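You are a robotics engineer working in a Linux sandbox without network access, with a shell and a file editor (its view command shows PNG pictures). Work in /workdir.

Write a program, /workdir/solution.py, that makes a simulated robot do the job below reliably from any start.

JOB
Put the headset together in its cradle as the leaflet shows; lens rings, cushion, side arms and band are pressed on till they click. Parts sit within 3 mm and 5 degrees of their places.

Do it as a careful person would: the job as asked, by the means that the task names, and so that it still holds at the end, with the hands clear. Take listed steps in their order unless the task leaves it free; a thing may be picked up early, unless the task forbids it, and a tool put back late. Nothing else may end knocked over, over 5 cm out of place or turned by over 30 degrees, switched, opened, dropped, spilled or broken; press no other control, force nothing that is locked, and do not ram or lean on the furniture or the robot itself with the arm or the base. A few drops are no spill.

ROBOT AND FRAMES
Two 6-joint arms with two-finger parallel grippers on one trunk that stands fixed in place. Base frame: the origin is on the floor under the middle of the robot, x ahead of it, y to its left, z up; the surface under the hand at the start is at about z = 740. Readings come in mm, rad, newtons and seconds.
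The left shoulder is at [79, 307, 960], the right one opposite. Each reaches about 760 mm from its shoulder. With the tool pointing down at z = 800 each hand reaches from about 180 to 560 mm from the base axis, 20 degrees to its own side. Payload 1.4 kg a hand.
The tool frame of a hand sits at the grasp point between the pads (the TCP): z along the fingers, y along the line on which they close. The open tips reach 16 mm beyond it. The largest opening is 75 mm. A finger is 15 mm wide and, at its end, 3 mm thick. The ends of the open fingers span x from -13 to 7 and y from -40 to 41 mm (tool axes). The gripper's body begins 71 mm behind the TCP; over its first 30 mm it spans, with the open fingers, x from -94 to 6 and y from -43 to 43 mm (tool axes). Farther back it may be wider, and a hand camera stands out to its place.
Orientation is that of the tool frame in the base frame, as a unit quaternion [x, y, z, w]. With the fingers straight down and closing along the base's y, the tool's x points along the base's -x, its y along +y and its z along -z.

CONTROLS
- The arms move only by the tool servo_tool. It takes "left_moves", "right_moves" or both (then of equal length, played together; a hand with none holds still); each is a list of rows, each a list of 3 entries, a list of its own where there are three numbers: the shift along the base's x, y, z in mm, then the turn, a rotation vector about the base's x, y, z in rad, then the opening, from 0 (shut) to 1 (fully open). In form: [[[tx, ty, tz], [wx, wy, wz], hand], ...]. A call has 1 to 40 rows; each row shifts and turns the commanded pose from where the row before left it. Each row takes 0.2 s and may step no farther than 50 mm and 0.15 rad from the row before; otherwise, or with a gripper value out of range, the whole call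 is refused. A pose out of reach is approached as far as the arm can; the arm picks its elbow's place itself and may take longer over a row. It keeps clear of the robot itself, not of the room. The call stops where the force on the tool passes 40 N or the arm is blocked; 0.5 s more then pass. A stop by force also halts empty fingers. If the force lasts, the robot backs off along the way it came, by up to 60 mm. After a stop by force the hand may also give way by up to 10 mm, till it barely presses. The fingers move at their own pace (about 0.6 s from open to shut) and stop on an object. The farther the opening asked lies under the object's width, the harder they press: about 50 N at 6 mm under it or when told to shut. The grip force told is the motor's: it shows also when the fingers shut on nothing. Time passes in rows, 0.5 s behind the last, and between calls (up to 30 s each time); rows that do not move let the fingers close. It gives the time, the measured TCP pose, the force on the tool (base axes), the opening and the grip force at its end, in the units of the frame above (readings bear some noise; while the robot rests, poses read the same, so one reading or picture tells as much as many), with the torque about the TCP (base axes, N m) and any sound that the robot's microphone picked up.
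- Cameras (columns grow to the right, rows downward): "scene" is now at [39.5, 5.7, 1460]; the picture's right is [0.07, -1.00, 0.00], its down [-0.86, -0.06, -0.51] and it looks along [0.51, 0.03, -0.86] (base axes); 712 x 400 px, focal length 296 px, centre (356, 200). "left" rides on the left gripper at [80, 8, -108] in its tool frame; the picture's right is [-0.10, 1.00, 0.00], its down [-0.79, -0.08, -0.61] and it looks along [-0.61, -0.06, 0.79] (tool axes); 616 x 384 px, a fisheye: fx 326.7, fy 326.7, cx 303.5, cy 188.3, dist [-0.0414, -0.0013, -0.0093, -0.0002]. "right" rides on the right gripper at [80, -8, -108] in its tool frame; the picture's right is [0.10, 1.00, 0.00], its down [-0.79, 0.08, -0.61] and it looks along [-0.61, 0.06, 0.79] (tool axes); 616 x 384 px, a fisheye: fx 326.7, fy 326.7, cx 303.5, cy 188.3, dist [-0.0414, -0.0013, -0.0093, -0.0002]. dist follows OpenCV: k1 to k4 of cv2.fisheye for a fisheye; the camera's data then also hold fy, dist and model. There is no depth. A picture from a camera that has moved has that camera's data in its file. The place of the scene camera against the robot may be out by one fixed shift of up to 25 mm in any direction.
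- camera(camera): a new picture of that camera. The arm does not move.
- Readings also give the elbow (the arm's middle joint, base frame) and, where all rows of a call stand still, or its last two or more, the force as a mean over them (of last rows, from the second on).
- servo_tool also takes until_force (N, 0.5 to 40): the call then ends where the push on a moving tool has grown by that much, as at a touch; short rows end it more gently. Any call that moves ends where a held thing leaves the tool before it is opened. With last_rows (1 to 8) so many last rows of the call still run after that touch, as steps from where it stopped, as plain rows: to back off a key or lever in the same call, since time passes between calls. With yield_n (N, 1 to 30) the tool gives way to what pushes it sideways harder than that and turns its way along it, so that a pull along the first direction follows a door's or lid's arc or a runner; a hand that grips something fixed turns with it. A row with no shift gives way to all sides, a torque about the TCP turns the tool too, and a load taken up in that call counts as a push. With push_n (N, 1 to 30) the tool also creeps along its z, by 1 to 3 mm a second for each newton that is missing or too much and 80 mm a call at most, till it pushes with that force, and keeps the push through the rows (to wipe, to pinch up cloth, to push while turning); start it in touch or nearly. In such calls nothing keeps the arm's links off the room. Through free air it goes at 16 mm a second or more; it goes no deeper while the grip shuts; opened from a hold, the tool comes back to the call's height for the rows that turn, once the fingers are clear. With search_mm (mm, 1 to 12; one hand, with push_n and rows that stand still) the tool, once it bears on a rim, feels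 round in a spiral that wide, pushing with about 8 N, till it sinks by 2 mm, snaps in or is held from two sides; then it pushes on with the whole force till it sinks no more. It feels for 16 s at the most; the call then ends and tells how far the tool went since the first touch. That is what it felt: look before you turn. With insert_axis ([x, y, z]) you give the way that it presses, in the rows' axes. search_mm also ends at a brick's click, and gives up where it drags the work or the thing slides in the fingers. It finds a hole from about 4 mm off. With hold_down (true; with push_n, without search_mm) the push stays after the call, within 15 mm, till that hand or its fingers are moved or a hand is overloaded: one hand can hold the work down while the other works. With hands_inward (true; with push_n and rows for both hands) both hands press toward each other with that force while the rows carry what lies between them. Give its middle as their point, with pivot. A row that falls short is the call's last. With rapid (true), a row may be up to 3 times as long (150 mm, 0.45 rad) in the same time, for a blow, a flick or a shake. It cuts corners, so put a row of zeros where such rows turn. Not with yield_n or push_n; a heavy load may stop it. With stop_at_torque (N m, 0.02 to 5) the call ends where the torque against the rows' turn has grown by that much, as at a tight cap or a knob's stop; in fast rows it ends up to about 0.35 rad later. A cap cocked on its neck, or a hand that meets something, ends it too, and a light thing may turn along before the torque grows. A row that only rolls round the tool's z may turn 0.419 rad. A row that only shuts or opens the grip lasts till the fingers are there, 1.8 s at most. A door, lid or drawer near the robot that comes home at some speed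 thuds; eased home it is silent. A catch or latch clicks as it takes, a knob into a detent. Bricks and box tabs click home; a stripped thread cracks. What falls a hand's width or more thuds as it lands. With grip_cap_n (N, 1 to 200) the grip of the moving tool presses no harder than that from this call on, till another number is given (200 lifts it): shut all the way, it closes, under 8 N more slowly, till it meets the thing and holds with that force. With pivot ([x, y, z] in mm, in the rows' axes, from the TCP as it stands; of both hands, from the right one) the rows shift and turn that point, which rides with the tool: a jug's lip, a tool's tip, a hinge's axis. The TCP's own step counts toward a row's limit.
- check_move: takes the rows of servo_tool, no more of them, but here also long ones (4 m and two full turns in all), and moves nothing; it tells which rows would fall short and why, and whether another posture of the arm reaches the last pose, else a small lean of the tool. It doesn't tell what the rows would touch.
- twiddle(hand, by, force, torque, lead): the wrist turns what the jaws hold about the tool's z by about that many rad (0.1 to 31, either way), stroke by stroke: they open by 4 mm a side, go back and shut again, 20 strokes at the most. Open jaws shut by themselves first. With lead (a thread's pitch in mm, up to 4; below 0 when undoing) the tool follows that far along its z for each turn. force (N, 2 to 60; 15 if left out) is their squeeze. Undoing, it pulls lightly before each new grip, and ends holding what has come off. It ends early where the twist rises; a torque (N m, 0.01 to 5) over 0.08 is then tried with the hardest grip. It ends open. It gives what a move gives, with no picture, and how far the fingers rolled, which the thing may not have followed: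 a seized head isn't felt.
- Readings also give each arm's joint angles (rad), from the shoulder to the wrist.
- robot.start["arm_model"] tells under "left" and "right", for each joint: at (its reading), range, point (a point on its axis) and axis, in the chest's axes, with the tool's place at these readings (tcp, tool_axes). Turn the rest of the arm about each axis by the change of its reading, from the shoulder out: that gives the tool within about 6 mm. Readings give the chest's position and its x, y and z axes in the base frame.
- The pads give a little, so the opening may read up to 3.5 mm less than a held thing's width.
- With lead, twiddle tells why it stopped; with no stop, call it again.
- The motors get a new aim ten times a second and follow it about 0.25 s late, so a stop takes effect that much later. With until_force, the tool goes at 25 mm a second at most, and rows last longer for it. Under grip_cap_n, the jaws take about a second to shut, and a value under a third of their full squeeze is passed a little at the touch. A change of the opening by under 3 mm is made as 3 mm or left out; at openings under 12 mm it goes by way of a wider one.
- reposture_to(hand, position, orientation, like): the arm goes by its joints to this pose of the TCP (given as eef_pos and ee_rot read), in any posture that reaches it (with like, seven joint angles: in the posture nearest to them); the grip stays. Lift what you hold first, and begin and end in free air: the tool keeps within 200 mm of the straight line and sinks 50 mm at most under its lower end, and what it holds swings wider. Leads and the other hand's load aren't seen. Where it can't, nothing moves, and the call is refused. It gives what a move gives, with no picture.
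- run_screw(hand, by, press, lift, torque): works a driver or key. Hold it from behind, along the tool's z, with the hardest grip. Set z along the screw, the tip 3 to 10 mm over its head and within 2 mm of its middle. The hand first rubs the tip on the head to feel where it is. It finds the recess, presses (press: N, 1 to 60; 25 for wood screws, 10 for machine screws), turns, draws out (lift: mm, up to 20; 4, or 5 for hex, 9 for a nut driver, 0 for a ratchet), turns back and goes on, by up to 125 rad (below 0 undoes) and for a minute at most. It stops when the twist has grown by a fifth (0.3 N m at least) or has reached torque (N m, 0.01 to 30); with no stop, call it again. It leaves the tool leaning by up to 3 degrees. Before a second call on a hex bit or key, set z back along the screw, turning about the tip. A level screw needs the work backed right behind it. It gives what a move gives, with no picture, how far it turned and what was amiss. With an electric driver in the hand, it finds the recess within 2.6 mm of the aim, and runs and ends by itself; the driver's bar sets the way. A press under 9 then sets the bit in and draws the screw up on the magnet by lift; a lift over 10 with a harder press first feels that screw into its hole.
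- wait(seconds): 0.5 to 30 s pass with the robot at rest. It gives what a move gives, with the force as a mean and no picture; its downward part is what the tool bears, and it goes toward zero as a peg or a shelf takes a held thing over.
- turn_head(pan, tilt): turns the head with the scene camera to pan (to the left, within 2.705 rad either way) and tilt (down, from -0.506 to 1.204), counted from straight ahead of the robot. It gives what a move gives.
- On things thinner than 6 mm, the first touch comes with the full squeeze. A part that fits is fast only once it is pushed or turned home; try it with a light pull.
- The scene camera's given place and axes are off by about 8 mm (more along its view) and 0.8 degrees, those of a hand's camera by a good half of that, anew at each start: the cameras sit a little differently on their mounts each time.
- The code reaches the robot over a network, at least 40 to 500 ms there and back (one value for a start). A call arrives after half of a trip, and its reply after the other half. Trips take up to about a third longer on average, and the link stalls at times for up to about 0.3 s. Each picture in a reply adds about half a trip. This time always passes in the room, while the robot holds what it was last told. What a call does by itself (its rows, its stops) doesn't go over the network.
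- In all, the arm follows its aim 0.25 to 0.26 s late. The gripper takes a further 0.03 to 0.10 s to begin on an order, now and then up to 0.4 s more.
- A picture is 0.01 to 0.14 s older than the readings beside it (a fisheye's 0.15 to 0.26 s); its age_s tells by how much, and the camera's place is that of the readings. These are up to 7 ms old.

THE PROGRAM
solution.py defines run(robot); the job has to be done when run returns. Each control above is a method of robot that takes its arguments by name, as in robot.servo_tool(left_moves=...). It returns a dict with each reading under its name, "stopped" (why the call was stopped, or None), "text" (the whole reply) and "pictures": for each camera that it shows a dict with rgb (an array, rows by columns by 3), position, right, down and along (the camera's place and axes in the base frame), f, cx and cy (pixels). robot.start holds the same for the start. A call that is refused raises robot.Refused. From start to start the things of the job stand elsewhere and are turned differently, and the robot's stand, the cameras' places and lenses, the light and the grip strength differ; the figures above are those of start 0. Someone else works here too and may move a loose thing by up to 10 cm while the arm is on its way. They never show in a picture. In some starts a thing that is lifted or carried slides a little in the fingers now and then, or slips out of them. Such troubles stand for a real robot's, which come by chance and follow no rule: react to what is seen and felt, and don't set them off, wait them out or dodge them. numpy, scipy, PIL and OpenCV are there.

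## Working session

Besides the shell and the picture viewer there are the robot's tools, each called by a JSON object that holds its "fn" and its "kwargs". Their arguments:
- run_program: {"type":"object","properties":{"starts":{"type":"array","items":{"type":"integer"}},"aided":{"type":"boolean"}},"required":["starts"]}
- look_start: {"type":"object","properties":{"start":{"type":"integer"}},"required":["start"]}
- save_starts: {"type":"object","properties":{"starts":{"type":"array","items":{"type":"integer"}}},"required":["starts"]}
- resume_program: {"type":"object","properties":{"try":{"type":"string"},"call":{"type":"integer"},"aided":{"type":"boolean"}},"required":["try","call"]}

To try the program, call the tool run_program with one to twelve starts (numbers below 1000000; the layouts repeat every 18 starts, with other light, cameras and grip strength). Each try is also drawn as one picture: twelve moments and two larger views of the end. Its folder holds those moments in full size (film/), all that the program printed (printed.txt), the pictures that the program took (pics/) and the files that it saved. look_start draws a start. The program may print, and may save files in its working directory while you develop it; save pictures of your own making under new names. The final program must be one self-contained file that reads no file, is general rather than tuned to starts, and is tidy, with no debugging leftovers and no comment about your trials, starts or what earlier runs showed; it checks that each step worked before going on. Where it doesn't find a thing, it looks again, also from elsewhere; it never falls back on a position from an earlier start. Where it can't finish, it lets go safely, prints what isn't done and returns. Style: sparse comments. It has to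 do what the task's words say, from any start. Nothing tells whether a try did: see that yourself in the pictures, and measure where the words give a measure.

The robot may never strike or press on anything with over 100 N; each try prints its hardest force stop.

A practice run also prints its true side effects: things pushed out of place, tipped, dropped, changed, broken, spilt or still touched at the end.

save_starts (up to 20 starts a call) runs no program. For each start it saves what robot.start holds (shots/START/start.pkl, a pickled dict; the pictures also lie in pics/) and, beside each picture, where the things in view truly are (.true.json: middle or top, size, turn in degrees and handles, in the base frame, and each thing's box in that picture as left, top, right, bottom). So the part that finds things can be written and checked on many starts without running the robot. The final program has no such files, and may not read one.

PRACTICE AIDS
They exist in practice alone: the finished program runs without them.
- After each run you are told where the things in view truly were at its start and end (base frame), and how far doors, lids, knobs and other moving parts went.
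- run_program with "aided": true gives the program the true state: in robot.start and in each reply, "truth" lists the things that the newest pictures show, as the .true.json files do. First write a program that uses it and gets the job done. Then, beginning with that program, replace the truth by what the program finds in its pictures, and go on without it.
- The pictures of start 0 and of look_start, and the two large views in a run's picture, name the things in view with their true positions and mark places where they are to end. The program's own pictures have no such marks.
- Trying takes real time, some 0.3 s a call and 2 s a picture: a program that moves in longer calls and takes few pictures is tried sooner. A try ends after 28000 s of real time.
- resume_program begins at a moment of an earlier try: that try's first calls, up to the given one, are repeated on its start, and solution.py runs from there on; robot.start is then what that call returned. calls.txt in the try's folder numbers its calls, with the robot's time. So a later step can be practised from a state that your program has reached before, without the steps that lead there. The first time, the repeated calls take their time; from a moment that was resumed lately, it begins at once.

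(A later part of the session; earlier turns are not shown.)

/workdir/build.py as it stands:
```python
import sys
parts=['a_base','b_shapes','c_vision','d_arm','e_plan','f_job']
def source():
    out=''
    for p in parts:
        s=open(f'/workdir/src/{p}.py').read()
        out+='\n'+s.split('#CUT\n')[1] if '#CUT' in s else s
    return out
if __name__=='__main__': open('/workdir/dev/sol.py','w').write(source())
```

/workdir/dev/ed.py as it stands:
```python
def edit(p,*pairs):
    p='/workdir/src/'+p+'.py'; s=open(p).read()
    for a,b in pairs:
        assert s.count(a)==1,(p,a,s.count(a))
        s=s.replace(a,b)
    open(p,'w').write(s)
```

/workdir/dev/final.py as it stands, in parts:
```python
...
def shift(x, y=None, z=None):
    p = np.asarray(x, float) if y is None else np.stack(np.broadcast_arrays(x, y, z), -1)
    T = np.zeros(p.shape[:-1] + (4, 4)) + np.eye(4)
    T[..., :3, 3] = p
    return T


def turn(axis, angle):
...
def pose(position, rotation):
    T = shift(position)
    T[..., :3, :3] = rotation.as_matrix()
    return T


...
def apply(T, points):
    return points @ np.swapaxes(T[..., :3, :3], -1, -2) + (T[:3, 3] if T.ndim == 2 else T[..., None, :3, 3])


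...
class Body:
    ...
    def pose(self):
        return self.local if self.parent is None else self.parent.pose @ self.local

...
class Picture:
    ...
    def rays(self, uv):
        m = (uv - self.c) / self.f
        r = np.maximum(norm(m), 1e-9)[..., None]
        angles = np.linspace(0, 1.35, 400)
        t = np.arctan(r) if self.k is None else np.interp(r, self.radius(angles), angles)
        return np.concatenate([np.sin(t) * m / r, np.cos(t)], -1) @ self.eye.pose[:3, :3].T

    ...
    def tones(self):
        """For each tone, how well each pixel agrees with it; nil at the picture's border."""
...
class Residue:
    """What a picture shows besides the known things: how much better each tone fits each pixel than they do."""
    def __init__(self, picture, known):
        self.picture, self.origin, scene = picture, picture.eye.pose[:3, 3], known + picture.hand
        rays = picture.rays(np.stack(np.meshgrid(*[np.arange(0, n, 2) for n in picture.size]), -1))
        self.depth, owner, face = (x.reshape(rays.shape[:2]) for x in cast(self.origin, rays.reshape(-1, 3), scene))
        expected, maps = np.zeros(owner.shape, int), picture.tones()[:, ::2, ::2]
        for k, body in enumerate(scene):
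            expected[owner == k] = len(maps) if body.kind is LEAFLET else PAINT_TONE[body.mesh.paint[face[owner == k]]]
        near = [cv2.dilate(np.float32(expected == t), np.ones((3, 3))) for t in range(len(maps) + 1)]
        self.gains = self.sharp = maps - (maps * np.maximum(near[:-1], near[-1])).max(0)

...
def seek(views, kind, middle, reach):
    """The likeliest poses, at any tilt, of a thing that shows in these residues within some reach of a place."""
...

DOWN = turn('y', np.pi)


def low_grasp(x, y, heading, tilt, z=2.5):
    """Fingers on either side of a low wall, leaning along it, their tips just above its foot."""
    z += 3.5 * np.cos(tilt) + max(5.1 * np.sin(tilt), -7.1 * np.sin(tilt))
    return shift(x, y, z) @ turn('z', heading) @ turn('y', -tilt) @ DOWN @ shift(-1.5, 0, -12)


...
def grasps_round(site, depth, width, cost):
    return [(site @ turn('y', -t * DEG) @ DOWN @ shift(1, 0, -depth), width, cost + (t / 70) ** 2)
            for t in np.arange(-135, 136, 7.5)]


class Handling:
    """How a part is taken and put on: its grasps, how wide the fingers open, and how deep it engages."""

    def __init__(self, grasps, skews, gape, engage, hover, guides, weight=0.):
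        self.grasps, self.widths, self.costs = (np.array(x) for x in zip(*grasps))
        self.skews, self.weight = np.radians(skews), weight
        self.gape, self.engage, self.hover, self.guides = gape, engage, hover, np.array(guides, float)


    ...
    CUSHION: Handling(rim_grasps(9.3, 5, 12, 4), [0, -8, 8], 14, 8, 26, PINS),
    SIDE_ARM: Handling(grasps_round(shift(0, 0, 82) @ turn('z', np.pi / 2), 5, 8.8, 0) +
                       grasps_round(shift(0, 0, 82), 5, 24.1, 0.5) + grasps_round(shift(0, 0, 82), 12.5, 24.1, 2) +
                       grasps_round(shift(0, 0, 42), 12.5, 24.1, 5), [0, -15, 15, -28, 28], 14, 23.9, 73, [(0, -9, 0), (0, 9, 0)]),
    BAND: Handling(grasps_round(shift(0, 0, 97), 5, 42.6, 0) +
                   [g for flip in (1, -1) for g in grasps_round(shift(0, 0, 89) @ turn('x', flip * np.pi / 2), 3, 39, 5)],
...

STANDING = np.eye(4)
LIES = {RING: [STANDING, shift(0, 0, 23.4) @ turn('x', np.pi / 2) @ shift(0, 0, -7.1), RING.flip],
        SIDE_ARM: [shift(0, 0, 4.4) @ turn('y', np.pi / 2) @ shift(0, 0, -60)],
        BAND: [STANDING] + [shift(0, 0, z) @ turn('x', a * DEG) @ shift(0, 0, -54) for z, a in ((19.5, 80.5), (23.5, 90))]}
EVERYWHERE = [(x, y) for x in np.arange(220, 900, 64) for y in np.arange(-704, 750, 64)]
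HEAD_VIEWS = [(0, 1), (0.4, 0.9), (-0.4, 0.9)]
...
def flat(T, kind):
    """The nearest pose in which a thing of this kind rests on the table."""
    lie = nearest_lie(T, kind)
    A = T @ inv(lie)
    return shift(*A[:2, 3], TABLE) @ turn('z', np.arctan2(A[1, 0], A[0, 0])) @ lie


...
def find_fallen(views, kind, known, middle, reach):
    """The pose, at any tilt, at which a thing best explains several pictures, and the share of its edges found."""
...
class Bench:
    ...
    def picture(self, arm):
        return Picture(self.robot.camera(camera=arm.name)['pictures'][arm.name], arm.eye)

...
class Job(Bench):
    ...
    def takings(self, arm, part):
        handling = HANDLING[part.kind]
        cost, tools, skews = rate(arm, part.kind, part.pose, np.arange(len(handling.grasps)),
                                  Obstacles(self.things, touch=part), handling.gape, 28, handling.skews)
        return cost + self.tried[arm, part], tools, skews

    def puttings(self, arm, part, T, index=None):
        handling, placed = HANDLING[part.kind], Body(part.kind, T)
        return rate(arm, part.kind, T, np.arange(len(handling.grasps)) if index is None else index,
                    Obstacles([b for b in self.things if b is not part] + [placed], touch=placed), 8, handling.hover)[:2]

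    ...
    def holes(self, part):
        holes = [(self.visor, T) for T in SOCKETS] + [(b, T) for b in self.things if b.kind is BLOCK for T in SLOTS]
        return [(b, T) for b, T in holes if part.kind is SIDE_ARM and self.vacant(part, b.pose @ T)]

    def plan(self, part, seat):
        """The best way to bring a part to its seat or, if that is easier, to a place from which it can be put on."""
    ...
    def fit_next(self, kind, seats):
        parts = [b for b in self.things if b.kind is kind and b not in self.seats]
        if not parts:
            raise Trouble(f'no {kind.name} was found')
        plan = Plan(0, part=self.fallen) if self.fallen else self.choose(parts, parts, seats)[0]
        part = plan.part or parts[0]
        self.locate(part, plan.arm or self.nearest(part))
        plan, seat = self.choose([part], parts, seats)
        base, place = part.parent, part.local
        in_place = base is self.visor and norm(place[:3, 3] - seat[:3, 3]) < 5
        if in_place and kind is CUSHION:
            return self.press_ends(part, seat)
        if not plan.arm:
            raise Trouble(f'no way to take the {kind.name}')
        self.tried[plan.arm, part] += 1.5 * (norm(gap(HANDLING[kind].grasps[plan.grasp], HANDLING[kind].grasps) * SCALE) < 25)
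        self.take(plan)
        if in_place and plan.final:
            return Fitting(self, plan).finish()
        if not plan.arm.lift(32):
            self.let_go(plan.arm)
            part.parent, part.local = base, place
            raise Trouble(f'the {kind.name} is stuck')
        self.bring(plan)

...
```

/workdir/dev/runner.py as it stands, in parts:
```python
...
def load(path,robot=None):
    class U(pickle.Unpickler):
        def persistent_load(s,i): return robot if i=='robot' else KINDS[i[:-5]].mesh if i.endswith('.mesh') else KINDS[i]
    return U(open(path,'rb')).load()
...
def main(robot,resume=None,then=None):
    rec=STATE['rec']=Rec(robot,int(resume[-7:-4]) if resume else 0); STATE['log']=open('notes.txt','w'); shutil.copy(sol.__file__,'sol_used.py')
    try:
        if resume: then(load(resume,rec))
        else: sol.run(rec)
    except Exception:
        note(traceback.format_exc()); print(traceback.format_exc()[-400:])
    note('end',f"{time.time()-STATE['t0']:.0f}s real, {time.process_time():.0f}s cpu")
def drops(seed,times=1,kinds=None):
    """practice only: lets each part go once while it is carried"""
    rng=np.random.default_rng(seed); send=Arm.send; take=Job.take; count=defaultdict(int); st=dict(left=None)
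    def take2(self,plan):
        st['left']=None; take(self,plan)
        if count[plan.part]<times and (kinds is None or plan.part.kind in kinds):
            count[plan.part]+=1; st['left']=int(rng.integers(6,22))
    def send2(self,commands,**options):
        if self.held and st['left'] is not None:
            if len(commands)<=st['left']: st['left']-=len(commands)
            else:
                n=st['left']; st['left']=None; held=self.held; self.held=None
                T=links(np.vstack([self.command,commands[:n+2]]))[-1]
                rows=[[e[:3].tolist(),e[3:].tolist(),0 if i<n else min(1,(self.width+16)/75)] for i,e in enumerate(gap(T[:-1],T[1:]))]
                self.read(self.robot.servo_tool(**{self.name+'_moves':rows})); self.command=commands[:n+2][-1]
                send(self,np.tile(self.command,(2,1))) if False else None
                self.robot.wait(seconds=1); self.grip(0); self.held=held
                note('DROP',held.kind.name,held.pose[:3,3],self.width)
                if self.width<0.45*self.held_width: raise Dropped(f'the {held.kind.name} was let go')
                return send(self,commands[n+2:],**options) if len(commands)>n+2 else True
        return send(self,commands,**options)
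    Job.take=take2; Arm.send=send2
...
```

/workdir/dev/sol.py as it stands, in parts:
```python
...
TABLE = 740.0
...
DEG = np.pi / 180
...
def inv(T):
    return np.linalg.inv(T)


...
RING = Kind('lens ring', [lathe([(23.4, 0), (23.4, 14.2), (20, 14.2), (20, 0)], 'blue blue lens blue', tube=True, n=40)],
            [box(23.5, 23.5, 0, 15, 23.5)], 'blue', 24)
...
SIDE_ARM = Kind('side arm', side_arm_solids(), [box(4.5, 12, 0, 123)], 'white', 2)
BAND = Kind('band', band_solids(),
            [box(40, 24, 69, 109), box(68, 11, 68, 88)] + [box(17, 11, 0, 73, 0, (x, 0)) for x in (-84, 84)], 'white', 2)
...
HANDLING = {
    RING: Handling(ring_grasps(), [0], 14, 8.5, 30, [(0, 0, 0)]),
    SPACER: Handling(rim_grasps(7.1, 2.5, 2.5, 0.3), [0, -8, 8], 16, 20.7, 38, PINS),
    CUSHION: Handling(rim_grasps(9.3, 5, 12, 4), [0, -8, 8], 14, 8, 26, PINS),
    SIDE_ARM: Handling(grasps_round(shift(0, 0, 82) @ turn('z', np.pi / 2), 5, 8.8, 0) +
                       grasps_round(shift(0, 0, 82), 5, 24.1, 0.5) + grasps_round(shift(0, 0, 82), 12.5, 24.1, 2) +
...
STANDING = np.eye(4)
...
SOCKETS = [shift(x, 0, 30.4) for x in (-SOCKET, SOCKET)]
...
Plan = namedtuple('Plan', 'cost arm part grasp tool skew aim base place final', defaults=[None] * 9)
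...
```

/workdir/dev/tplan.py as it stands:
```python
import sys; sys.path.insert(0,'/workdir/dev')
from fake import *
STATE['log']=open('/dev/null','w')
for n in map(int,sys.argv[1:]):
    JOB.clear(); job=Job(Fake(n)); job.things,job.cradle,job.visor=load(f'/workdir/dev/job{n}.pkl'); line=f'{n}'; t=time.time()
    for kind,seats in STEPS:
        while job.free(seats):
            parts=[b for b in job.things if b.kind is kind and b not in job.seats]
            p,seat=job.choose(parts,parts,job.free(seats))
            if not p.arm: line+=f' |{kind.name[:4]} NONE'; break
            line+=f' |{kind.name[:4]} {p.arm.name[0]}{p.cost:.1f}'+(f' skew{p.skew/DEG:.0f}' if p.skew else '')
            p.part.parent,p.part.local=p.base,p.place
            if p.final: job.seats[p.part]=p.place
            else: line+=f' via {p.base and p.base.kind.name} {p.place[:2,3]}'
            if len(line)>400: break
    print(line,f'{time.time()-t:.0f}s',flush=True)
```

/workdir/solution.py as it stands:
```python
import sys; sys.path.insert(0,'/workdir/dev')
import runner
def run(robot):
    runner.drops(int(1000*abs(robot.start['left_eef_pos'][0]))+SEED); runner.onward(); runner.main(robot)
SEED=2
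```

```bash
cd /workdir && for s in 3 4; do echo "=== $s"; grep -E "DROP|FOUND|fallen|TROUBLE|^\[[0-9]+\] (lens|spacer|cush|side|band)|heard|close" runs/025_start$s/notes.txt | cut -c1-150; done
```

```text
=== 3
[24] lens ring left 4.72 14 0.00 direct
[27]   close 0.95
[34] DROP lens ring [391.4 -69.7 843.8] 0.00
[34] TROUBLE the lens ring was let go
[52]    fallen lens ring 0.82 0.92 293 [ 338.  -121.9  748.7] [-0.  0.  1.]
[52]   FOUND 0.92 [ 338.  -121.9  748.7] [-0.  0.  1.] False
[52] lens ring left 4.66 11 0.00 direct
[55]   close 0.92
[79]   heard snap
[84] lens ring left 4.20 13 0.00 direct
[87]   close 0.97
[95] DROP lens ring [472.3  63.2 872.1] 0.00
[95] TROUBLE the lens ring was let go
[113]    fallen lens ring 0.00 0.17 18 [356.7 156.4 906.7] [-0.9  0.   0.4]
[113]    fallen lens ring 0.00 0.00 0 [324.9  14.4 905. ] [-0.2 -1.   0. ]
[113]    fallen lens ring 0.00 0.00 0 [336.6   8.3 895.2] [-0.2  0.6  0.7]
[113]    fallen lens ring 0.00 0.00 6 [342.   24.5 907.3] [-0.7 -0.2  0.7]
[113]   FOUND 0.00 [356.7 156.4 906.7] [-0.9  0.   0.4] True
[145]    fallen lens ring 0.12 0.00 264 [947.6   9.2 809. ] [ 0.3 -0.8  0.4]
[145]    fallen lens ring 0.12 0.01 264 [943.6   0.3 814.5] [-0.4 -0.8  0.4]
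[145]    fallen lens ring 0.11 0.00 254 [964.1  11.4 816.8] [-0.1 -0.2  1. ]
[145]    fallen lens ring 0.11 0.00 264 [953.4  21.8 810.6] [-0.   0.2  1. ]
[145]   FOUND 0.01 [943.6   0.3 814.5] [-0.4 -0.8  0.4] True
[145] TROUBLE the lens ring was not found
[162]    fallen lens ring 0.04 0.16 217 [174.4  37.2 837.2] [0.9 0.3 0.2]
[162]    fallen lens ring 0.01 0.26 28 [291.4  28.5 933. ] [-0.3 -0.9  0.4]
[162]    fallen lens ring 0.01 0.37 8 [297.6  22.4 926.4] [-0.5 -0.9  0.1]
[162]    fallen lens ring 0.01 0.72 6 [291.6  43.1 934.8] [-0.9  0.5  0.2]
[162]   FOUND 0.00 [291.6  43.1 934.8] [-0.9  0.5  0.2] True
[187] TROUBLE the lens ring was not found
[203]    fallen lens ring 0.03 0.19 68 [306.2  56.7 923.1] [0.3 0.4 0.9]
[203]    fallen lens ring 0.03 0.15 85 [316.6  30.1 916.8] [-0.4  0.8  0.4]
[203]    fallen lens ring 0.03 0.23 49 [301.7  25.7 936.4] [ 0.1 -1.   0.3]
[203]    fallen lens ring 0.02 0.27 46 [341.6  27.9 921.9] [-1.  -0.   0.1]
[203]   FOUND 0.27 [341.6  27.9 921.9] [-1.  -0.   0.1] True
[228] TROUBLE the lens ring was not found
[244]    fallen lens ring 0.00 0.24 14 [321.   27.9 923.9] [0.6 0.3 0.8]
[244]    fallen lens ring 0.00 0.45 14 [317.9 158.4 926. ] [-0.2  0.7  0.7]
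[244]    fallen lens ring 0.00 0.07 8 [338.1 137.3 914.9] [0.5 0.6 0.6]
[244]    fallen lens ring 0.00 0.00 1 [319.2  14.6 895.3] [0.5 0.6 0.6]
[244]   FOUND 0.00 [317.9 158.4 926. ] [-0.2  0.7  0.7] True
[277]    fallen lens ring 0.10 0.04 288 [940.  -19.2 775.2] [-0.2  0.1  1. ]
[277]    fallen lens ring 0.08 0.07 175 [ 831.2 -194.3  880.7] [-0.6 -0.5  0.6]
[277]    fallen lens ring 0.08 0.04 220 [ 848.3 -174.3  858.6] [-0.4  0.8  0.4]
[277]    fallen lens ring 0.08 0.00 235 [ 855.3 -181.8  860.7] [-0.7  0.4  0.5]
[277]   FOUND 0.07 [ 831.2 -194.3  880.7] [-0.6 -0.5  0.6] True
[277] TROUBLE the lens ring was not found
=== 4
[24] lens ring left 4.00 12 0.00 direct
[27]   close 0.88
[37] DROP lens ring [509.4  94.3 827.9] 0.00
[37] TROUBLE the lens ring was let go
[55]    fallen lens ring 0.63 0.94 284 [504.   90.9 806.8] [ 0.2 -0.   1. ]
[55]   FOUND 0.94 [504.   90.9 806.8] [ 0.2 -0.   1. ] True
[55] lens ring left 4.36 6 0.00 direct
[58]   close 0.87
[75]   heard snap
[80] lens ring right 5.53 15 0.00 direct
[83]   close 0.93
[91] DROP lens ring [519.9  -0.6 856.8] 0.00
[91] TROUBLE the lens ring was let go
[108]    fallen lens ring 0.56 0.21 176 [539.7 -44.4 765.5] [-0.1  1.   0.2]
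[108]   FOUND 0.21 [539.7 -44.4 765.5] [-0.1  1.   0.2] True
[140]    fallen lens ring 0.67 0.86 221 [541.9 -40.3 757.6] [-0. -0.  1.]
[140]   FOUND 0.86 [541.9 -40.3 757.6] [-0. -0.  1.] True
[140] TROUBLE no way to take the lens ring
[156]    fallen lens ring 0.59 0.30 167 [540.9 -42.7 759.7] [-0.2  0.9  0.3]
[156]   FOUND 0.30 [540.9 -42.7 759.7] [-0.2  0.9  0.3] True
[188]    fallen lens ring 0.67 0.88 222 [541.9 -40.3 757.3] [-0. -0.  1.]
[188]   FOUND 0.88 [541.9 -40.3 757.3] [-0. -0.  1.] True
[188] TROUBLE no way to take the lens ring
[204]    fallen lens ring 0.59 0.34 166 [540.8 -42.6 760.6] [-0.2  0.9  0.3]
[204]   FOUND 0.34 [540.8 -42.6 760.6] [-0.2  0.9  0.3] True
[236]    fallen lens ring 0.59 0.29 162 [540.6 -43.  759.8] [-0.2  0.9  0.3]
[236]   FOUND 0.29 [540.6 -43.  759.8] [-0.2  0.9  0.3] True
[236] TROUBLE the lens ring was not found
[252]    fallen lens ring 0.65 0.88 222 [542.  -40.5 757.4] [-0.  0.  1.]
[252]   FOUND 0.88 [542.  -40.5 757.4] [-0.  0.  1.] True
[252] TROUBLE no way to take the spacer
[268]    fallen lens ring 0.68 0.74 236 [541.6 -40.1 758.2] [-0.1  0.   1. ]
[268]   FOUND 0.74 [541.6 -40.1 758.2] [-0.1  0.   1. ] True
[268] spacer right 21.98 3 0.00 [330. -45. 740.]
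```

View /workdir/runs/025_start3/film.png

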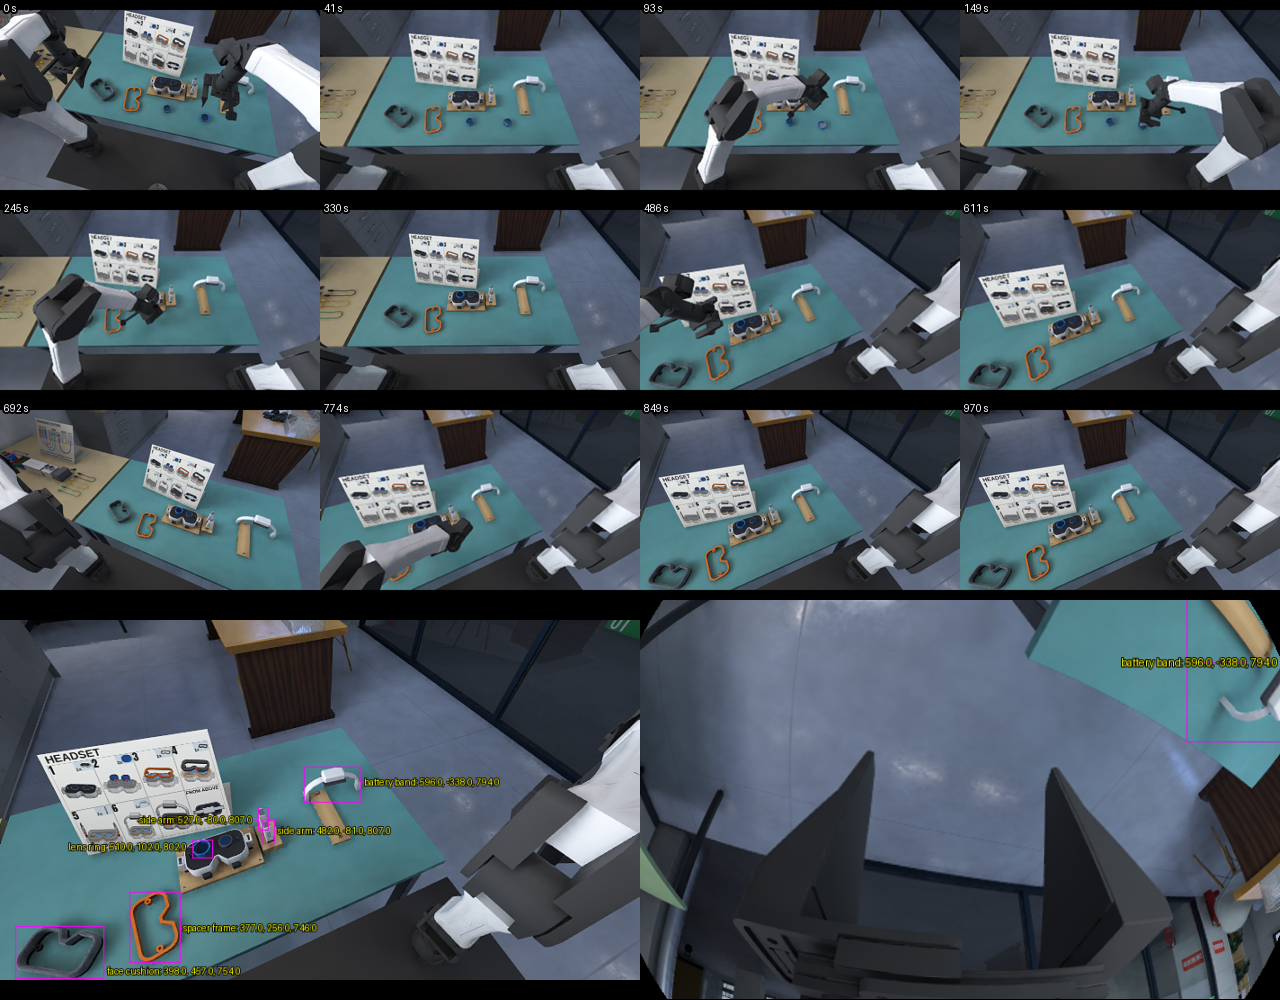

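```bash
cd /workdir && ls runs/025_start*/fa; cat dev/raw.py; cat dev/ov.py
```

```text
runs/025_start1/fa:
045.pkl
053.pkl
100.pkl
106.pkl
115.pkl
121.pkl
168.pkl
176.pkl
232.pkl
240.pkl
264.pkl
273.pkl
281.pkl
305.pkl
314.pkl
322.pkl
346.pkl
355.pkl
363.pkl
387.pkl

runs/025_start2/fa:
043.pkl
050.pkl
094.pkl
102.pkl
151.pkl
159.pkl
219.pkl
225.pkl
302.pkl
310.pkl
318.pkl
326.pkl
334.pkl
342.pkl
350.pkl
358.pkl
366.pkl
374.pkl
382.pkl
390.pkl
398.pkl
406.pkl
414.pkl
422.pkl

runs/025_start3/fa:
044.pkl
052.pkl
105.pkl
113.pkl
137.pkl
145.pkl
154.pkl
162.pkl
186.pkl
195.pkl
203.pkl
227.pkl
236.pkl
244.pkl
268.pkl
277.pkl

runs/025_start4/fa:
047.pkl
055.pkl
100.pkl
108.pkl
132.pkl
140.pkl
148.pkl
156.pkl
180.pkl
188.pkl
196.pkl
204.pkl
228.pkl
236.pkl
244.pkl
252.pkl
260.pkl
268.pkl
# raw.py RUN scale cols call_idx[:x0,y0,x1,y1] ... : raw pictures out of the study dumps
import sys,glob; sys.path.insert(0,'/workdir/dev')
from runner import *
run=glob.glob(f'/workdir/runs/{sys.argv[1]}*')[0]; sc=float(sys.argv[2]); cols=int(sys.argv[3]); ims=[]
for n in sys.argv[4:]:
    n,*crop=n.split(':'); c,i=map(int,n.split('_'))
    im=load(f'{run}/st/{c:03d}.pkl')[2][0][i].data['rgb'][::-1,::-1,::-1]
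    if crop: x0,y0,x1,y1=map(int,crop[0].split(',')); im=im[y0:y1,x0:x1]
    im=cv2.resize(np.ascontiguousarray(im),None,fx=sc,fy=sc,interpolation=cv2.INTER_CUBIC); cv2.putText(im,n,(5,20),0,0.7,(0,255,255),2); ims.append(im)
H=max(i.shape[0] for i in ims); W=max(i.shape[1] for i in ims)
S=np.zeros((H*((len(ims)+cols-1)//cols),W*cols,3),np.uint8)
for i,im in enumerate(ims): S[i//cols*H:i//cols*H+im.shape[0],i%cols*W:i%cols*W+im.shape[1]]=im
cv2.imwrite('/workdir/pics/s.png',S)
import sys,glob,cv2,numpy as np
run=glob.glob(f'/workdir/runs/{sys.argv[1]}*')[0]; sc=float(sys.argv[2]); cols=int(sys.argv[3]); ims=[]
for n in sys.argv[4:]:
    for f in sorted(glob.glob(f'{run}/ov/{int(n.split("_")[0]):03d}_{n.split("_")[1] if "_" in n else "*"}.jpg')):
        im=cv2.resize(cv2.imread(f),None,fx=sc,fy=sc,interpolation=cv2.INTER_AREA); cv2.putText(im,f[-9:-4],(5,20),0,0.7,(0,255,255),2); ims.append(im)
H=max(i.shape[0] for i in ims); W=max(i.shape[1] for i in ims)
S=np.zeros((H*((len(ims)+cols-1)//cols),W*cols,3),np.uint8)
for i,im in enumerate(ims): S[i//cols*H:i//cols*H+im.shape[0],i%cols*W:i%cols*W+im.shape[1]]=im
cv2.imwrite('/workdir/pics/s.png',S)
```

```bash
cd /workdir && cat > dev/fa.py <<'E'
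# fa.py scale cols RUN:call ... : the pictures of a search
import sys,glob; sys.path.insert(0,'/workdir/dev')
from runner import *
sc=float(sys.argv[1]); cols=int(sys.argv[2]); ims=[]
for n in sys.argv[3:]:
    run,c=n.split(':')
    for p in load(f'/workdir/runs/{run}/fa/{int(c):03d}.pkl')[1]:
        im=p.data['rgb'][...,::-1]; im=im[::-1,::-1] if p.k is not None else im
        im=cv2.resize(np.ascontiguousarray(im),None,fx=sc,fy=sc,interpolation=cv2.INTER_AREA); cv2.putText(im,n[4:],(5,20),0,0.6,(0,255,255),2); ims.append(im)
H=max(i.shape[0] for i in ims); W=max(i.shape[1] for i in ims)
S=np.zeros((H*((len(ims)+cols-1)//cols),W*cols,3),np.uint8)
for i,im in enumerate(ims): S[i//cols*H:i//cols*H+im.shape[0],i%cols*W:i%cols*W+im.shape[1]]=im
cv2.imwrite('/workdir/pics/s.png',S)
E
python3 dev/fa.py 0.75 3 025_start3:105 025_start1:232 025_start2:310 025_start4:108
```

```text
(no output)
```

View /workdir/pics/s.png

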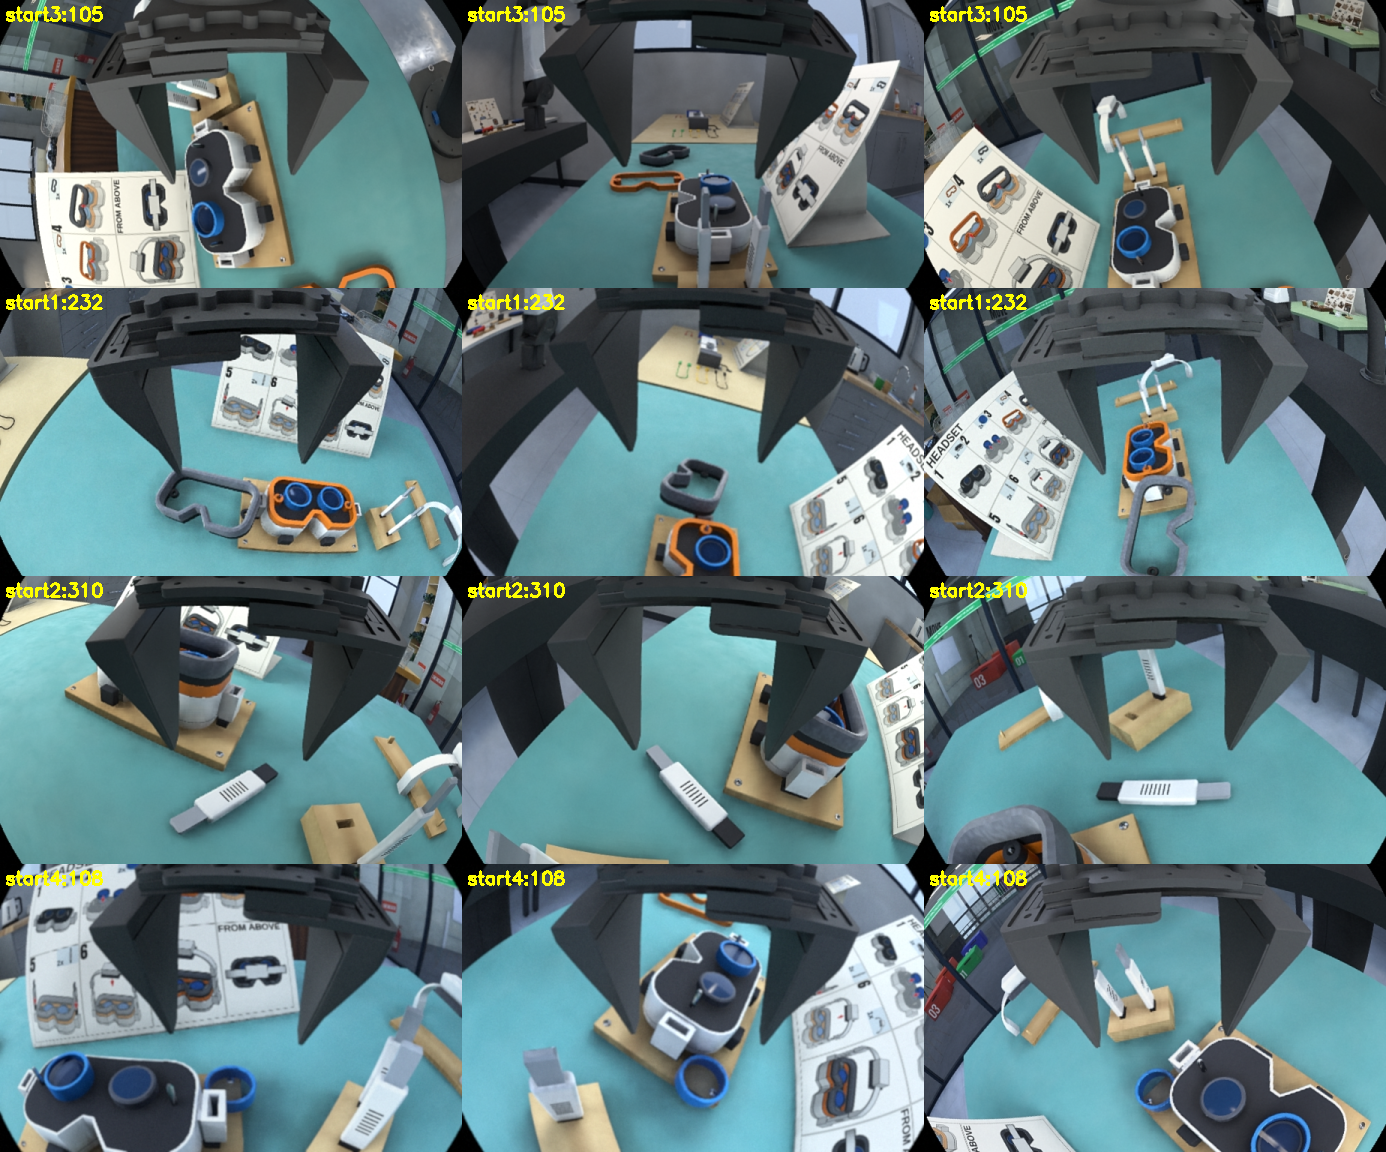

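```bash
cd /workdir && cat > /tmp/d.py <<'E'
import sys; sys.path.insert(0,'/workdir/dev')
from runner import *
job,pics,part,known,middle,reach=load('/workdir/runs/025_start2/fa/326.pkl')
part.pose,_=find_fallen([Residue(p,known) for p in pics],part.kind,known,middle,90); part.pose=flat(part.pose,part.kind)
print(part.pose)
h=HANDLING[SIDE_ARM]
for arm in job.arms:
    c,t,s=job.takings(arm,part); ok=np.flatnonzero(np.isfinite(c)); print(arm.name,'take',[(k//37,(k%37)*7.5-135,round(c[k],1)) for k in ok])
    for base,T in job.holes(part):
        c,t=job.puttings(arm,part,base.pose@T); ok=np.flatnonzero(np.isfinite(c)); print('  put',base.kind.name,(base.pose@T)[:3,3],[((k%37)*7.5-135,round(c[k],1)) for k in ok if k//37==2])
print(job.plan(part,SOCKETS[0])[:4],job.plan(part,SOCKETS[1])[:4])
E
python3 /tmp/d.py 2>&1 | grep -v fallen
```

```text
[0]      hunt side arm [[0.38, 105.24], [0.24, 132.09], [0.43, 104.97]] -1.73 9.00
[0]      hunt side arm [[0.51, 114.96], [0.6, 126.7], [0.61, 100.91]] 5.51 5.66
[[  -0.     0.5   -0.9  445.8]
 [  -0.     0.9    0.5 -128.1]
 [   1.     0.     0.   744.4]
 [   0.     0.     0.     1. ]]
left take []
  put visor [487.1 126.8 769.9] [(-82.5, 1.7), (-75.0, 1.2), (-67.5, 1.1), (-60.0, 1.0), (-52.5, 1.0), (-45.0, 1.0), (-37.5, 1.1), (-30.0, 1.1), (-22.5, 1.2), (-15.0, 1.4), (-7.5, 1.6), (0.0, 1.9), (7.5, 2.5), (15.0, 1.9), (22.5, 1.5), (30.0, 1.3), (37.5, 1.1), (45.0, 1.0), (52.5, 1.0), (60.0, 1.0), (67.5, 1.1), (75.0, 1.3)]
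  put visor [486.9 -61.4 770. ] [(37.5, 5.4), (45.0, 2.1)]
  put slotted block [ 387.9 -205.7  746. ] []
right take [(2, -90.0, 2.5), (3, -90.0, 2.7)]
  put visor [487.1 126.8 769.9] []
  put visor [486.9 -61.4 770. ] [(-75.0, 1.5), (-67.5, 1.1), (-60.0, 1.1), (-52.5, 1.1), (-45.0, 1.1), (-37.5, 1.2), (-30.0, 1.3), (-22.5, 1.4), (-15.0, 1.6), (-7.5, 2.0), (15.0, 5.2), (22.5, 2.3), (30.0, 1.6), (37.5, 1.3), (45.0, 1.1), (52.5, 1.0), (60.0, 1.0), (67.5, 1.1), (75.0, 1.2), (82.5, 2.1)]
  put slotted block [ 387.9 -205.7  746. ] [(-15.0, 1.9), (-7.5, 1.3), (0.0, 1.0), (7.5, 1.0), (15.0, 1.0), (22.5, 1.3), (30.0, 2.0)]
(inf, None, None, None) (inf, None, None, None)
```

```bash
cd /workdir && cat > /tmp/e.py <<'E'
import sys; sys.path.insert(0,'/workdir/dev')
from ed import edit
edit('f_job',("""STANDING = np.eye(4)
LIES = {RING: [STANDING, shift(0, 0, 23.4) @ turn('x', np.pi / 2) @ shift(0, 0, -7.1), RING.flip],
        SIDE_ARM: [shift(0, 0, 4.4) @ turn('y', np.pi / 2) @ shift(0, 0, -60)],
        BAND: [STANDING] + [shift(0, 0, z) @ turn('x', a * DEG) @ shift(0, 0, -54) for z, a in ((19.5, 80.5), (23.5, 90))]}
""",""),
("plan = Plan(0, part=self.fallen) if self.fallen else","plan = Plan(0, part=self.fallen) if self.fallen in parts else"))
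edit('e_plan',("""DOWN = turn('y', np.pi)
""","""DOWN, STANDING = turn('y', np.pi), np.eye(4)
LIES = {RING: [STANDING, shift(0, 0, 23.4) @ turn('x', np.pi / 2) @ shift(0, 0, -7.1), RING.flip],
        SIDE_ARM: [shift(0, 0, 4.4) @ turn('y', np.pi / 2) @ shift(0, 0, -60)],
        BAND: [STANDING] + [shift(0, 0, z) @ turn('x', a * DEG) @ shift(0, 0, -54) for z, a in ((19.5, 80.5), (23.5, 90))]}
"""),
("""class Handling:""","""def side_arm_grasps():
    site, lie = shift(0, 0, 82), inv(LIES[SIDE_ARM][0])
    lying = [(lie @ low_grasp(x, 0, heading, t * DEG, 1.5), 24.1, cost + (t / 70) ** 2)
             for x, cost in ((20, 2), (0, 3), (-20, 5)) for heading in (0, np.pi) for t in np.arange(-37.5, 61, 7.5)]
    return grasps_round(site @ turn('z', np.pi / 2), 5, 8.8, 0) + grasps_round(site, 5, 24.1, 0.5) + lying


class Handling:"""),
("""    SIDE_ARM: Handling(grasps_round(shift(0, 0, 82) @ turn('z', np.pi / 2), 5, 8.8, 0) +
                       grasps_round(shift(0, 0, 82), 5, 24.1, 0.5) + grasps_round(shift(0, 0, 82), 12.5, 24.1, 2) +
                       grasps_round(shift(0, 0, 42), 12.5, 24.1, 5), [0, -15, 15, -28, 28], 14, 23.9, 73, [(0, -9, 0), (0, 9, 0)]),
""","""    SIDE_ARM: Handling(side_arm_grasps(), [0, -15, 15, -28, 28], 14, 23.9, 73, [(0, -9, 0), (0, 9, 0)]),
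"""))
edit('c_vision',("""        expected, maps = np.zeros(owner.shape, int), picture.tones()[:, ::2, ::2]
""","""        maps = picture.tones()[:, ::2, ::2]
        ground = rays[..., :2] * (TABLE - self.origin[2]) / np.minimum(rays[..., 2:], -0.2)
        table = ground[cv2.erode(maps[0], np.ones((5, 5))) > 0.5]
        low, high = np.percentile(table, (0.2, 99.8), axis=0) if len(table) else (0, 0)
        expected = np.where(((ground > low) & (ground < high)).all(-1), 0, len(maps))
"""))
E
python3 /tmp/e.py && python3 build.py && cat > /tmp/d.py <<'E'
import sys; sys.path.insert(0,'/workdir/dev')
from runner import *
job,pics,part,known,middle,reach=load('/workdir/runs/025_start2/fa/326.pkl')
part.pose,_=find_fallen([Residue(p,known) for p in pics],part.kind,known,middle,90); part.pose=flat(part.pose,part.kind)
job.tried=defaultdict(float)
h=HANDLING[SIDE_ARM]
for arm in job.arms:
    c,t,s=job.takings(arm,part); ok=np.flatnonzero(np.isfinite(c)); print(arm.name,'take',[(k,round(c[k],1)) for k in ok])
for S in SOCKETS:
    p=job.plan(part,S); print(p.cost,p.arm and p.arm.name,p.grasp,p.skew,p.final,p.base and p.base.kind.name)
for f in ['025_start1/fa/232','025_start1/fa/264','025_start1/fa/045','025_start1/fa/168','025_start2/fa/219','025_start2/fa/302','025_start4/fa/100','025_start4/fa/132']:
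    job,pics,part,known,middle,reach=load(f'/workdir/runs/{f}.pkl'); t=time.time()
    print(f,part.kind.name,[(round(m,2),apply(T,part.mesh.middle)) for m,T in seek([Residue(p,known) for p in pics],part.kind,middle,reach)],round(time.time()-t))
E
python3 /tmp/d.py 2>&1 | grep -v "fallen\|hunt"
```

```text
left take [(94, 5.2), (95, 2.8), (96, 2.4), (97, 2.3), (98, 2.3), (99, 2.7), (123, 3.6), (124, 2.7), (125, 2.4), (126, 2.3), (127, 2.7), (152, 3.3), (153, 2.8), (154, 2.7), (155, 2.8)]
right take [(74, 3.2), (75, 2.8), (76, 2.7), (77, 2.7), (78, 2.7), (90, 4.1), (91, 3.2), (92, 2.8), (93, 2.5), (94, 2.3), (95, 2.1), (96, 2.1), (97, 2.2), (98, 2.2), (99, 2.6), (102, 3.3), (103, 2.9), (104, 2.8), (105, 2.8), (106, 3.1), (118, 3.5), (119, 3.0), (120, 2.7), (121, 2.6), (122, 2.4), (123, 2.3), (124, 2.2), (125, 2.1), (126, 2.2), (127, 2.6), (130, 3.4), (131, 3.1), (132, 3.0), (146, 3.8), (147, 3.0), (148, 2.7), (149, 2.6), (150, 2.6), (151, 2.5), (152, 2.5), (153, 2.5), (154, 2.5), (155, 2.6)]
5.480464750370381 left 97 0.0 True visor
5.318841217766903 right 96 0.0 True visor
025_start1/fa/232 cushion [(0.71, array([484.9, 152.2, 783.6])), (0.67, array([488.2, 154.5, 777.6]))] 5
025_start1/fa/264 cushion [(0.41, array([486.4, 150.5, 776.1])), (0.4, array([485.6, 149.8, 780.8])), (0.37, array([479.8, 149. , 786.3])), (0.35, array([479.3, 146.4, 790. ]))] 12
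025_start1/fa/045 lens ring [(0.7, array([496.2, -21.2, 812.7]))] 4
025_start1/fa/168 spacer [(0.88, array([400.2, -34.3, 764. ])), (0.85, array([399. , -33.7, 762.7]))] 5
025_start2/fa/219 cushion [(0.81, array([553.2, 275.8, 755.9])), (0.8, array([552.6, 275.7, 753.8]))] 5
025_start2/fa/302 side arm [(1.12, array([388.6, -96.5, 744.5])), (1.11, array([389.6, -97.8, 745.5])), (1.09, array([388.3, -97.9, 747. ]))] 5
025_start4/fa/100 lens ring [(0.62, array([540. , -43.4, 763.9]))] 5
025_start4/fa/132 lens ring [(0.29, array([538.5, -43.8, 763. ]))] 12
```

```bash
cd /workdir && sed -i 's/def drops(seed,times=1,kinds=None):/def drops(seed,times=1,kinds=None,rows=(6,22)):/; s/rng.integers(6,22)/rng.integers(*rows)/' dev/runner.py && cat > dev/wrapper_drop.py <<'E'
import sys; sys.path.insert(0,'/workdir/dev')
import runner; from runner import *
def run(robot):
    runner.drops(int(1000*abs(robot.start['left_eef_pos'][0]))+SEED,1,(SIDE_ARM,BAND),(5,17)); runner.main(robot)
SEED=3
E
cp dev/wrapper_drop.py solution.py; python3 dev/tplan.py 0 13 2>&1 | tail -20
```

```text
0 |lens r5.0 |lens r4.2 |spac l4.5 |cush l6.6 via None [420. 360.] |cush l3.4 |side r3.8 |side r2.9 |band r9.0 skew-7 3s
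13 |lens l6.4 |lens l5.9 |spac l8.9 |cush l16.7 via None [510. 315.] |cush l4.0 |side r4.7 |side l7.9 skew-15 |band r9.5 skew-7 4s
```

{"fn": "run_program", "kwargs": {"starts": [5,6,7,9,11,13]}}

```text
start 5: the program ran to its end; ended at 798 s after 270 calls; force stops 0; side effects: none; picture: runs/026_start5/film.png
truly, at the start (base frame, mm): spacer frame middle [357.0, 230.0, 746.0], turned -83.0 degrees; lens ring middle [403.0, -11.0, 747.0], turned 5.0 degrees; side arm middle [462.0, -159.0, 807.0], turned -1.0 degrees; lens ring middle [518.0, -25.0, 747.0], turned 179.0 degrees; side arm middle [507.0, -159.0, 807.0], turned -1.0 degrees; face cushion middle [396.0, 526.0, 754.0], turned 90.0 degrees; battery band middle [433.0, -320.0, 798.0], turned -148.0 degrees; band rest middle [461.0, -265.0, 751.0], turned 10.0 degrees; slotted block middle [485.0, -159.0, 752.0], turned -1.0 degrees; headset visor middle [500.0, 120.0, 783.0], turned -90.0 degrees
truly, at the end (base frame, mm): spacer frame middle [499.0, 121.0, 800.0], turned -90.0 degrees; lens ring middle [509.0, 153.0, 802.0], turned 19.0 degrees; side arm middle [462.0, -159.0, 807.0], turned -1.0 degrees; lens ring middle [509.0, 89.0, 802.0], turned 177.0 degrees; side arm middle [529.0, -251.0, 752.0], turned 158.0 degrees; face cushion middle [499.0, 121.0, 820.0], turned -90.0 degrees; battery band middle [433.0, -320.0, 798.0], turned -148.0 degrees
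the lens ring is no longer where it was
the side arm was let go
no way to take the side arm
no way to take the side arm
no way to take the side arm
no way to take the side arm
no way to take the side arm
no way to take the side arm
no way to take the side arm
no way to take the side arm
no way to take the side arm
Not put on: side arm, side arm, band

start 6: the program ran to its end; ended at 1068 s after 345 calls; force stops 0; side effects: none; picture: runs/026_start6/film.png
truly, at the start (base frame, mm): spacer frame middle [474.0, 222.0, 746.0], turned -4.0 degrees; lens ring middle [303.0, -174.0, 747.0], turned 89.0 degrees; side arm middle [474.0, -168.0, 807.0], turned 31.0 degrees; lens ring middle [399.0, 57.0, 747.0], turned 131.0 degrees; side arm middle [513.0, -145.0, 807.0], turned 31.0 degrees; face cushion middle [398.0, 390.0, 754.0], turned -111.0 degrees; battery band middle [459.0, -422.0, 798.0], turned -29.0 degrees; headset visor middle [500.0, 20.0, 783.0], turned -90.0 degrees; band rest middle [392.0, -365.0, 751.0], turned 2.0 degrees; slotted block middle [494.0, -156.0, 752.0], turned 31.0 degrees; leaflet middle [693.0, -2.0, 873.0], turned -92.0 degrees
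truly, at the end (base frame, mm): spacer frame middle [500.0, 21.0, 800.0], turned -89.0 degrees; lens ring middle [511.0, -11.0, 802.0], turned 44.0 degrees; side arm middle [499.0, 114.0, 832.0], turned -89.0 degrees; lens ring middle [510.0, 53.0, 802.0], turned 74.0 degrees; side arm middle [580.0, -89.0, 750.0], turned 179.0 degrees; face cushion middle [500.0, 20.0, 820.0], turned -89.0 degrees; battery band middle [459.0, -422.0, 798.0], turned -29.0 degrees; band rest middle [392.0, -365.0, 751.0], turned 2.0 degrees
the cushion did not click
the side arm was let go
the side arm is no longer where it was
the side arm was let go
no way to take the side arm
no way to take the side arm
no way to take the side arm
no way to take the side arm
no way to take the side arm
Not put on: side arm, band

start 7: the program ran to its end; ended at 748 s after 316 calls; force stops 0; side effects: none; picture: runs/026_start7/film.png
truly, at the start (base frame, mm): spacer frame middle [459.0, 309.0, 746.0], turned 1.0 degrees; lens ring middle [369.0, -2.0, 747.0], turned 7.0 degrees; side arm middle [576.0, -66.0, 807.0], turned 13.0 degrees; lens ring middle [502.0, -25.0, 747.0], turned -96.0 degrees; side arm middle [620.0, -56.0, 807.0], turned 13.0 degrees; face cushion middle [401.0, 487.0, 754.0], turned 8.0 degrees; battery band middle [382.0, -345.0, 798.0], turned -146.0 degrees; band rest middle [402.0, -290.0, 751.0], turned 8.0 degrees; headset visor middle [500.0, 120.0, 783.0], turned -90.0 degrees; slotted block middle [598.0, -61.0, 752.0], turned 13.0 degrees
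truly, at the end (base frame, mm): spacer frame middle [499.0, 120.0, 800.0], turned -91.0 degrees; lens ring middle [510.0, 151.0, 802.0], turned 7.0 degrees; side arm middle [501.0, 213.0, 832.0], turned 89.0 degrees; lens ring middle [509.0, 87.0, 802.0], turned -98.0 degrees; side arm middle [498.0, 25.0, 832.0], turned 88.0 degrees; face cushion middle [500.0, 119.0, 820.0], turned -91.0 degrees; battery band middle [500.0, 119.0, 919.0], turned -91.0 degrees
the side arm was let go
the band was let go
The headset is together.

start 9: the program ran to its end; ended at 956 s after 369 calls; force stops 0; side effects: none; picture: runs/026_start9/film.png
truly, at the start (base frame, mm): spacer frame middle [345.0, 161.0, 746.0], turned 166.0 degrees; lens ring middle [600.0, -138.0, 747.0], turned 68.0 degrees; side arm middle [562.0, -4.0, 807.0], turned 18.0 degrees; lens ring middle [481.0, -16.0, 747.0], turned -96.0 degrees; side arm middle [605.0, 9.0, 807.0], turned 18.0 degrees; face cushion middle [380.0, 583.0, 754.0], turned -76.0 degrees; battery band middle [442.0, -251.0, 798.0], turned -15.0 degrees; band rest middle [508.0, -249.0, 751.0], turned -5.0 degrees; headset visor middle [500.0, 170.0, 783.0], turned -90.0 degrees; slotted block middle [584.0, 3.0, 752.0], turned 18.0 degrees
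truly, at the end (base frame, mm): spacer frame middle [500.0, 170.0, 800.0], turned -91.0 degrees; lens ring middle [509.0, 137.0, 802.0], turned 126.0 degrees; side arm middle [498.0, 75.0, 832.0], turned 87.0 degrees; lens ring middle [510.0, 201.0, 802.0], turned -99.0 degrees; side arm middle [501.0, 263.0, 832.0], turned 88.0 degrees; face cushion middle [500.0, 169.0, 820.0], turned -91.0 degrees; battery band middle [500.0, 169.0, 919.0], turned 89.0 degrees
the lens ring is no longer where it was
no free way for the right arm
the side arm could not be made out in the hand
the band was let go
The headset is together.

start 11: the program ran to its end; ended at 1069 s after 437 calls; force stops 0; side effects: none; picture: runs/026_start11/film.png
truly, at the start (base frame, mm): spacer frame middle [359.0, 318.0, 746.0], turned -119.0 degrees; lens ring middle [334.0, -116.0, 747.0], turned -20.0 degrees; side arm middle [476.0, -5.0, 807.0], turned -28.0 degrees; lens ring middle [360.0, 102.0, 747.0], turned 158.0 degrees; side arm middle [516.0, -27.0, 807.0], turned -28.0 degrees; face cushion middle [559.0, 422.0, 754.0], turned 12.0 degrees; battery band middle [505.0, -285.0, 798.0], turned 81.0 degrees; headset visor middle [500.0, 170.0, 783.0], turned -90.0 degrees; slotted block middle [496.0, -16.0, 752.0], turned -28.0 degrees; band rest middle [561.0, -235.0, 751.0], turned -29.0 degrees
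truly, at the end (base frame, mm): spacer frame middle [500.0, 169.0, 800.0], turned -91.0 degrees; lens ring middle [510.0, 201.0, 802.0], turned -20.0 degrees; side arm middle [499.0, 75.0, 832.0], turned -92.0 degrees; lens ring middle [509.0, 137.0, 802.0], turned 7.0 degrees; side arm middle [501.0, 263.0, 832.0], turned 89.0 degrees; face cushion middle [500.0, 169.0, 820.0], turned -91.0 degrees; battery band middle [500.0, 169.0, 919.0], turned 89.0 degrees
the side arm was let go
the side arm could not be made out in the hand
the side arm could not be made out in the hand
the side arm is stuck
the band was let go
the right arm was stopped on its way
the band slipped out of the fingers
The headset is together.

start 13: the program ran to its end; ended at 1065 s after 427 calls; force stops 0; side effects: none; picture: runs/026_start13/film.png
truly, at the start (base frame, mm): spacer frame middle [484.0, 305.0, 746.0], turned 161.0 degrees; lens ring middle [458.0, 143.0, 747.0], turned 152.0 degrees; side arm middle [468.0, -215.0, 807.0], turned -17.0 degrees; lens ring middle [397.0, -18.0, 747.0], turned 178.0 degrees; side arm middle [511.0, -228.0, 807.0], turned -17.0 degrees; face cushion middle [699.0, 381.0, 754.0], turned 141.0 degrees; battery band middle [549.0, -342.0, 798.0], turned 172.0 degrees
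truly, at the end (base frame, mm): spacer frame middle [600.0, 70.0, 800.0], turned -89.0 degrees; lens ring middle [609.0, 102.0, 802.0], turned 123.0 degrees; side arm middle [598.0, 164.0, 832.0], turned -91.0 degrees; lens ring middle [610.0, 38.0, 802.0], turned -167.0 degrees; side arm middle [601.0, -24.0, 832.0], turned 89.0 degrees; face cushion middle [600.0, 70.0, 820.0], turned -89.0 degrees; battery band middle [600.0, 70.0, 919.0], turned 91.0 degrees
the cushion did not click
the side arm was let go
the side arm was let go
The headset is together.
```

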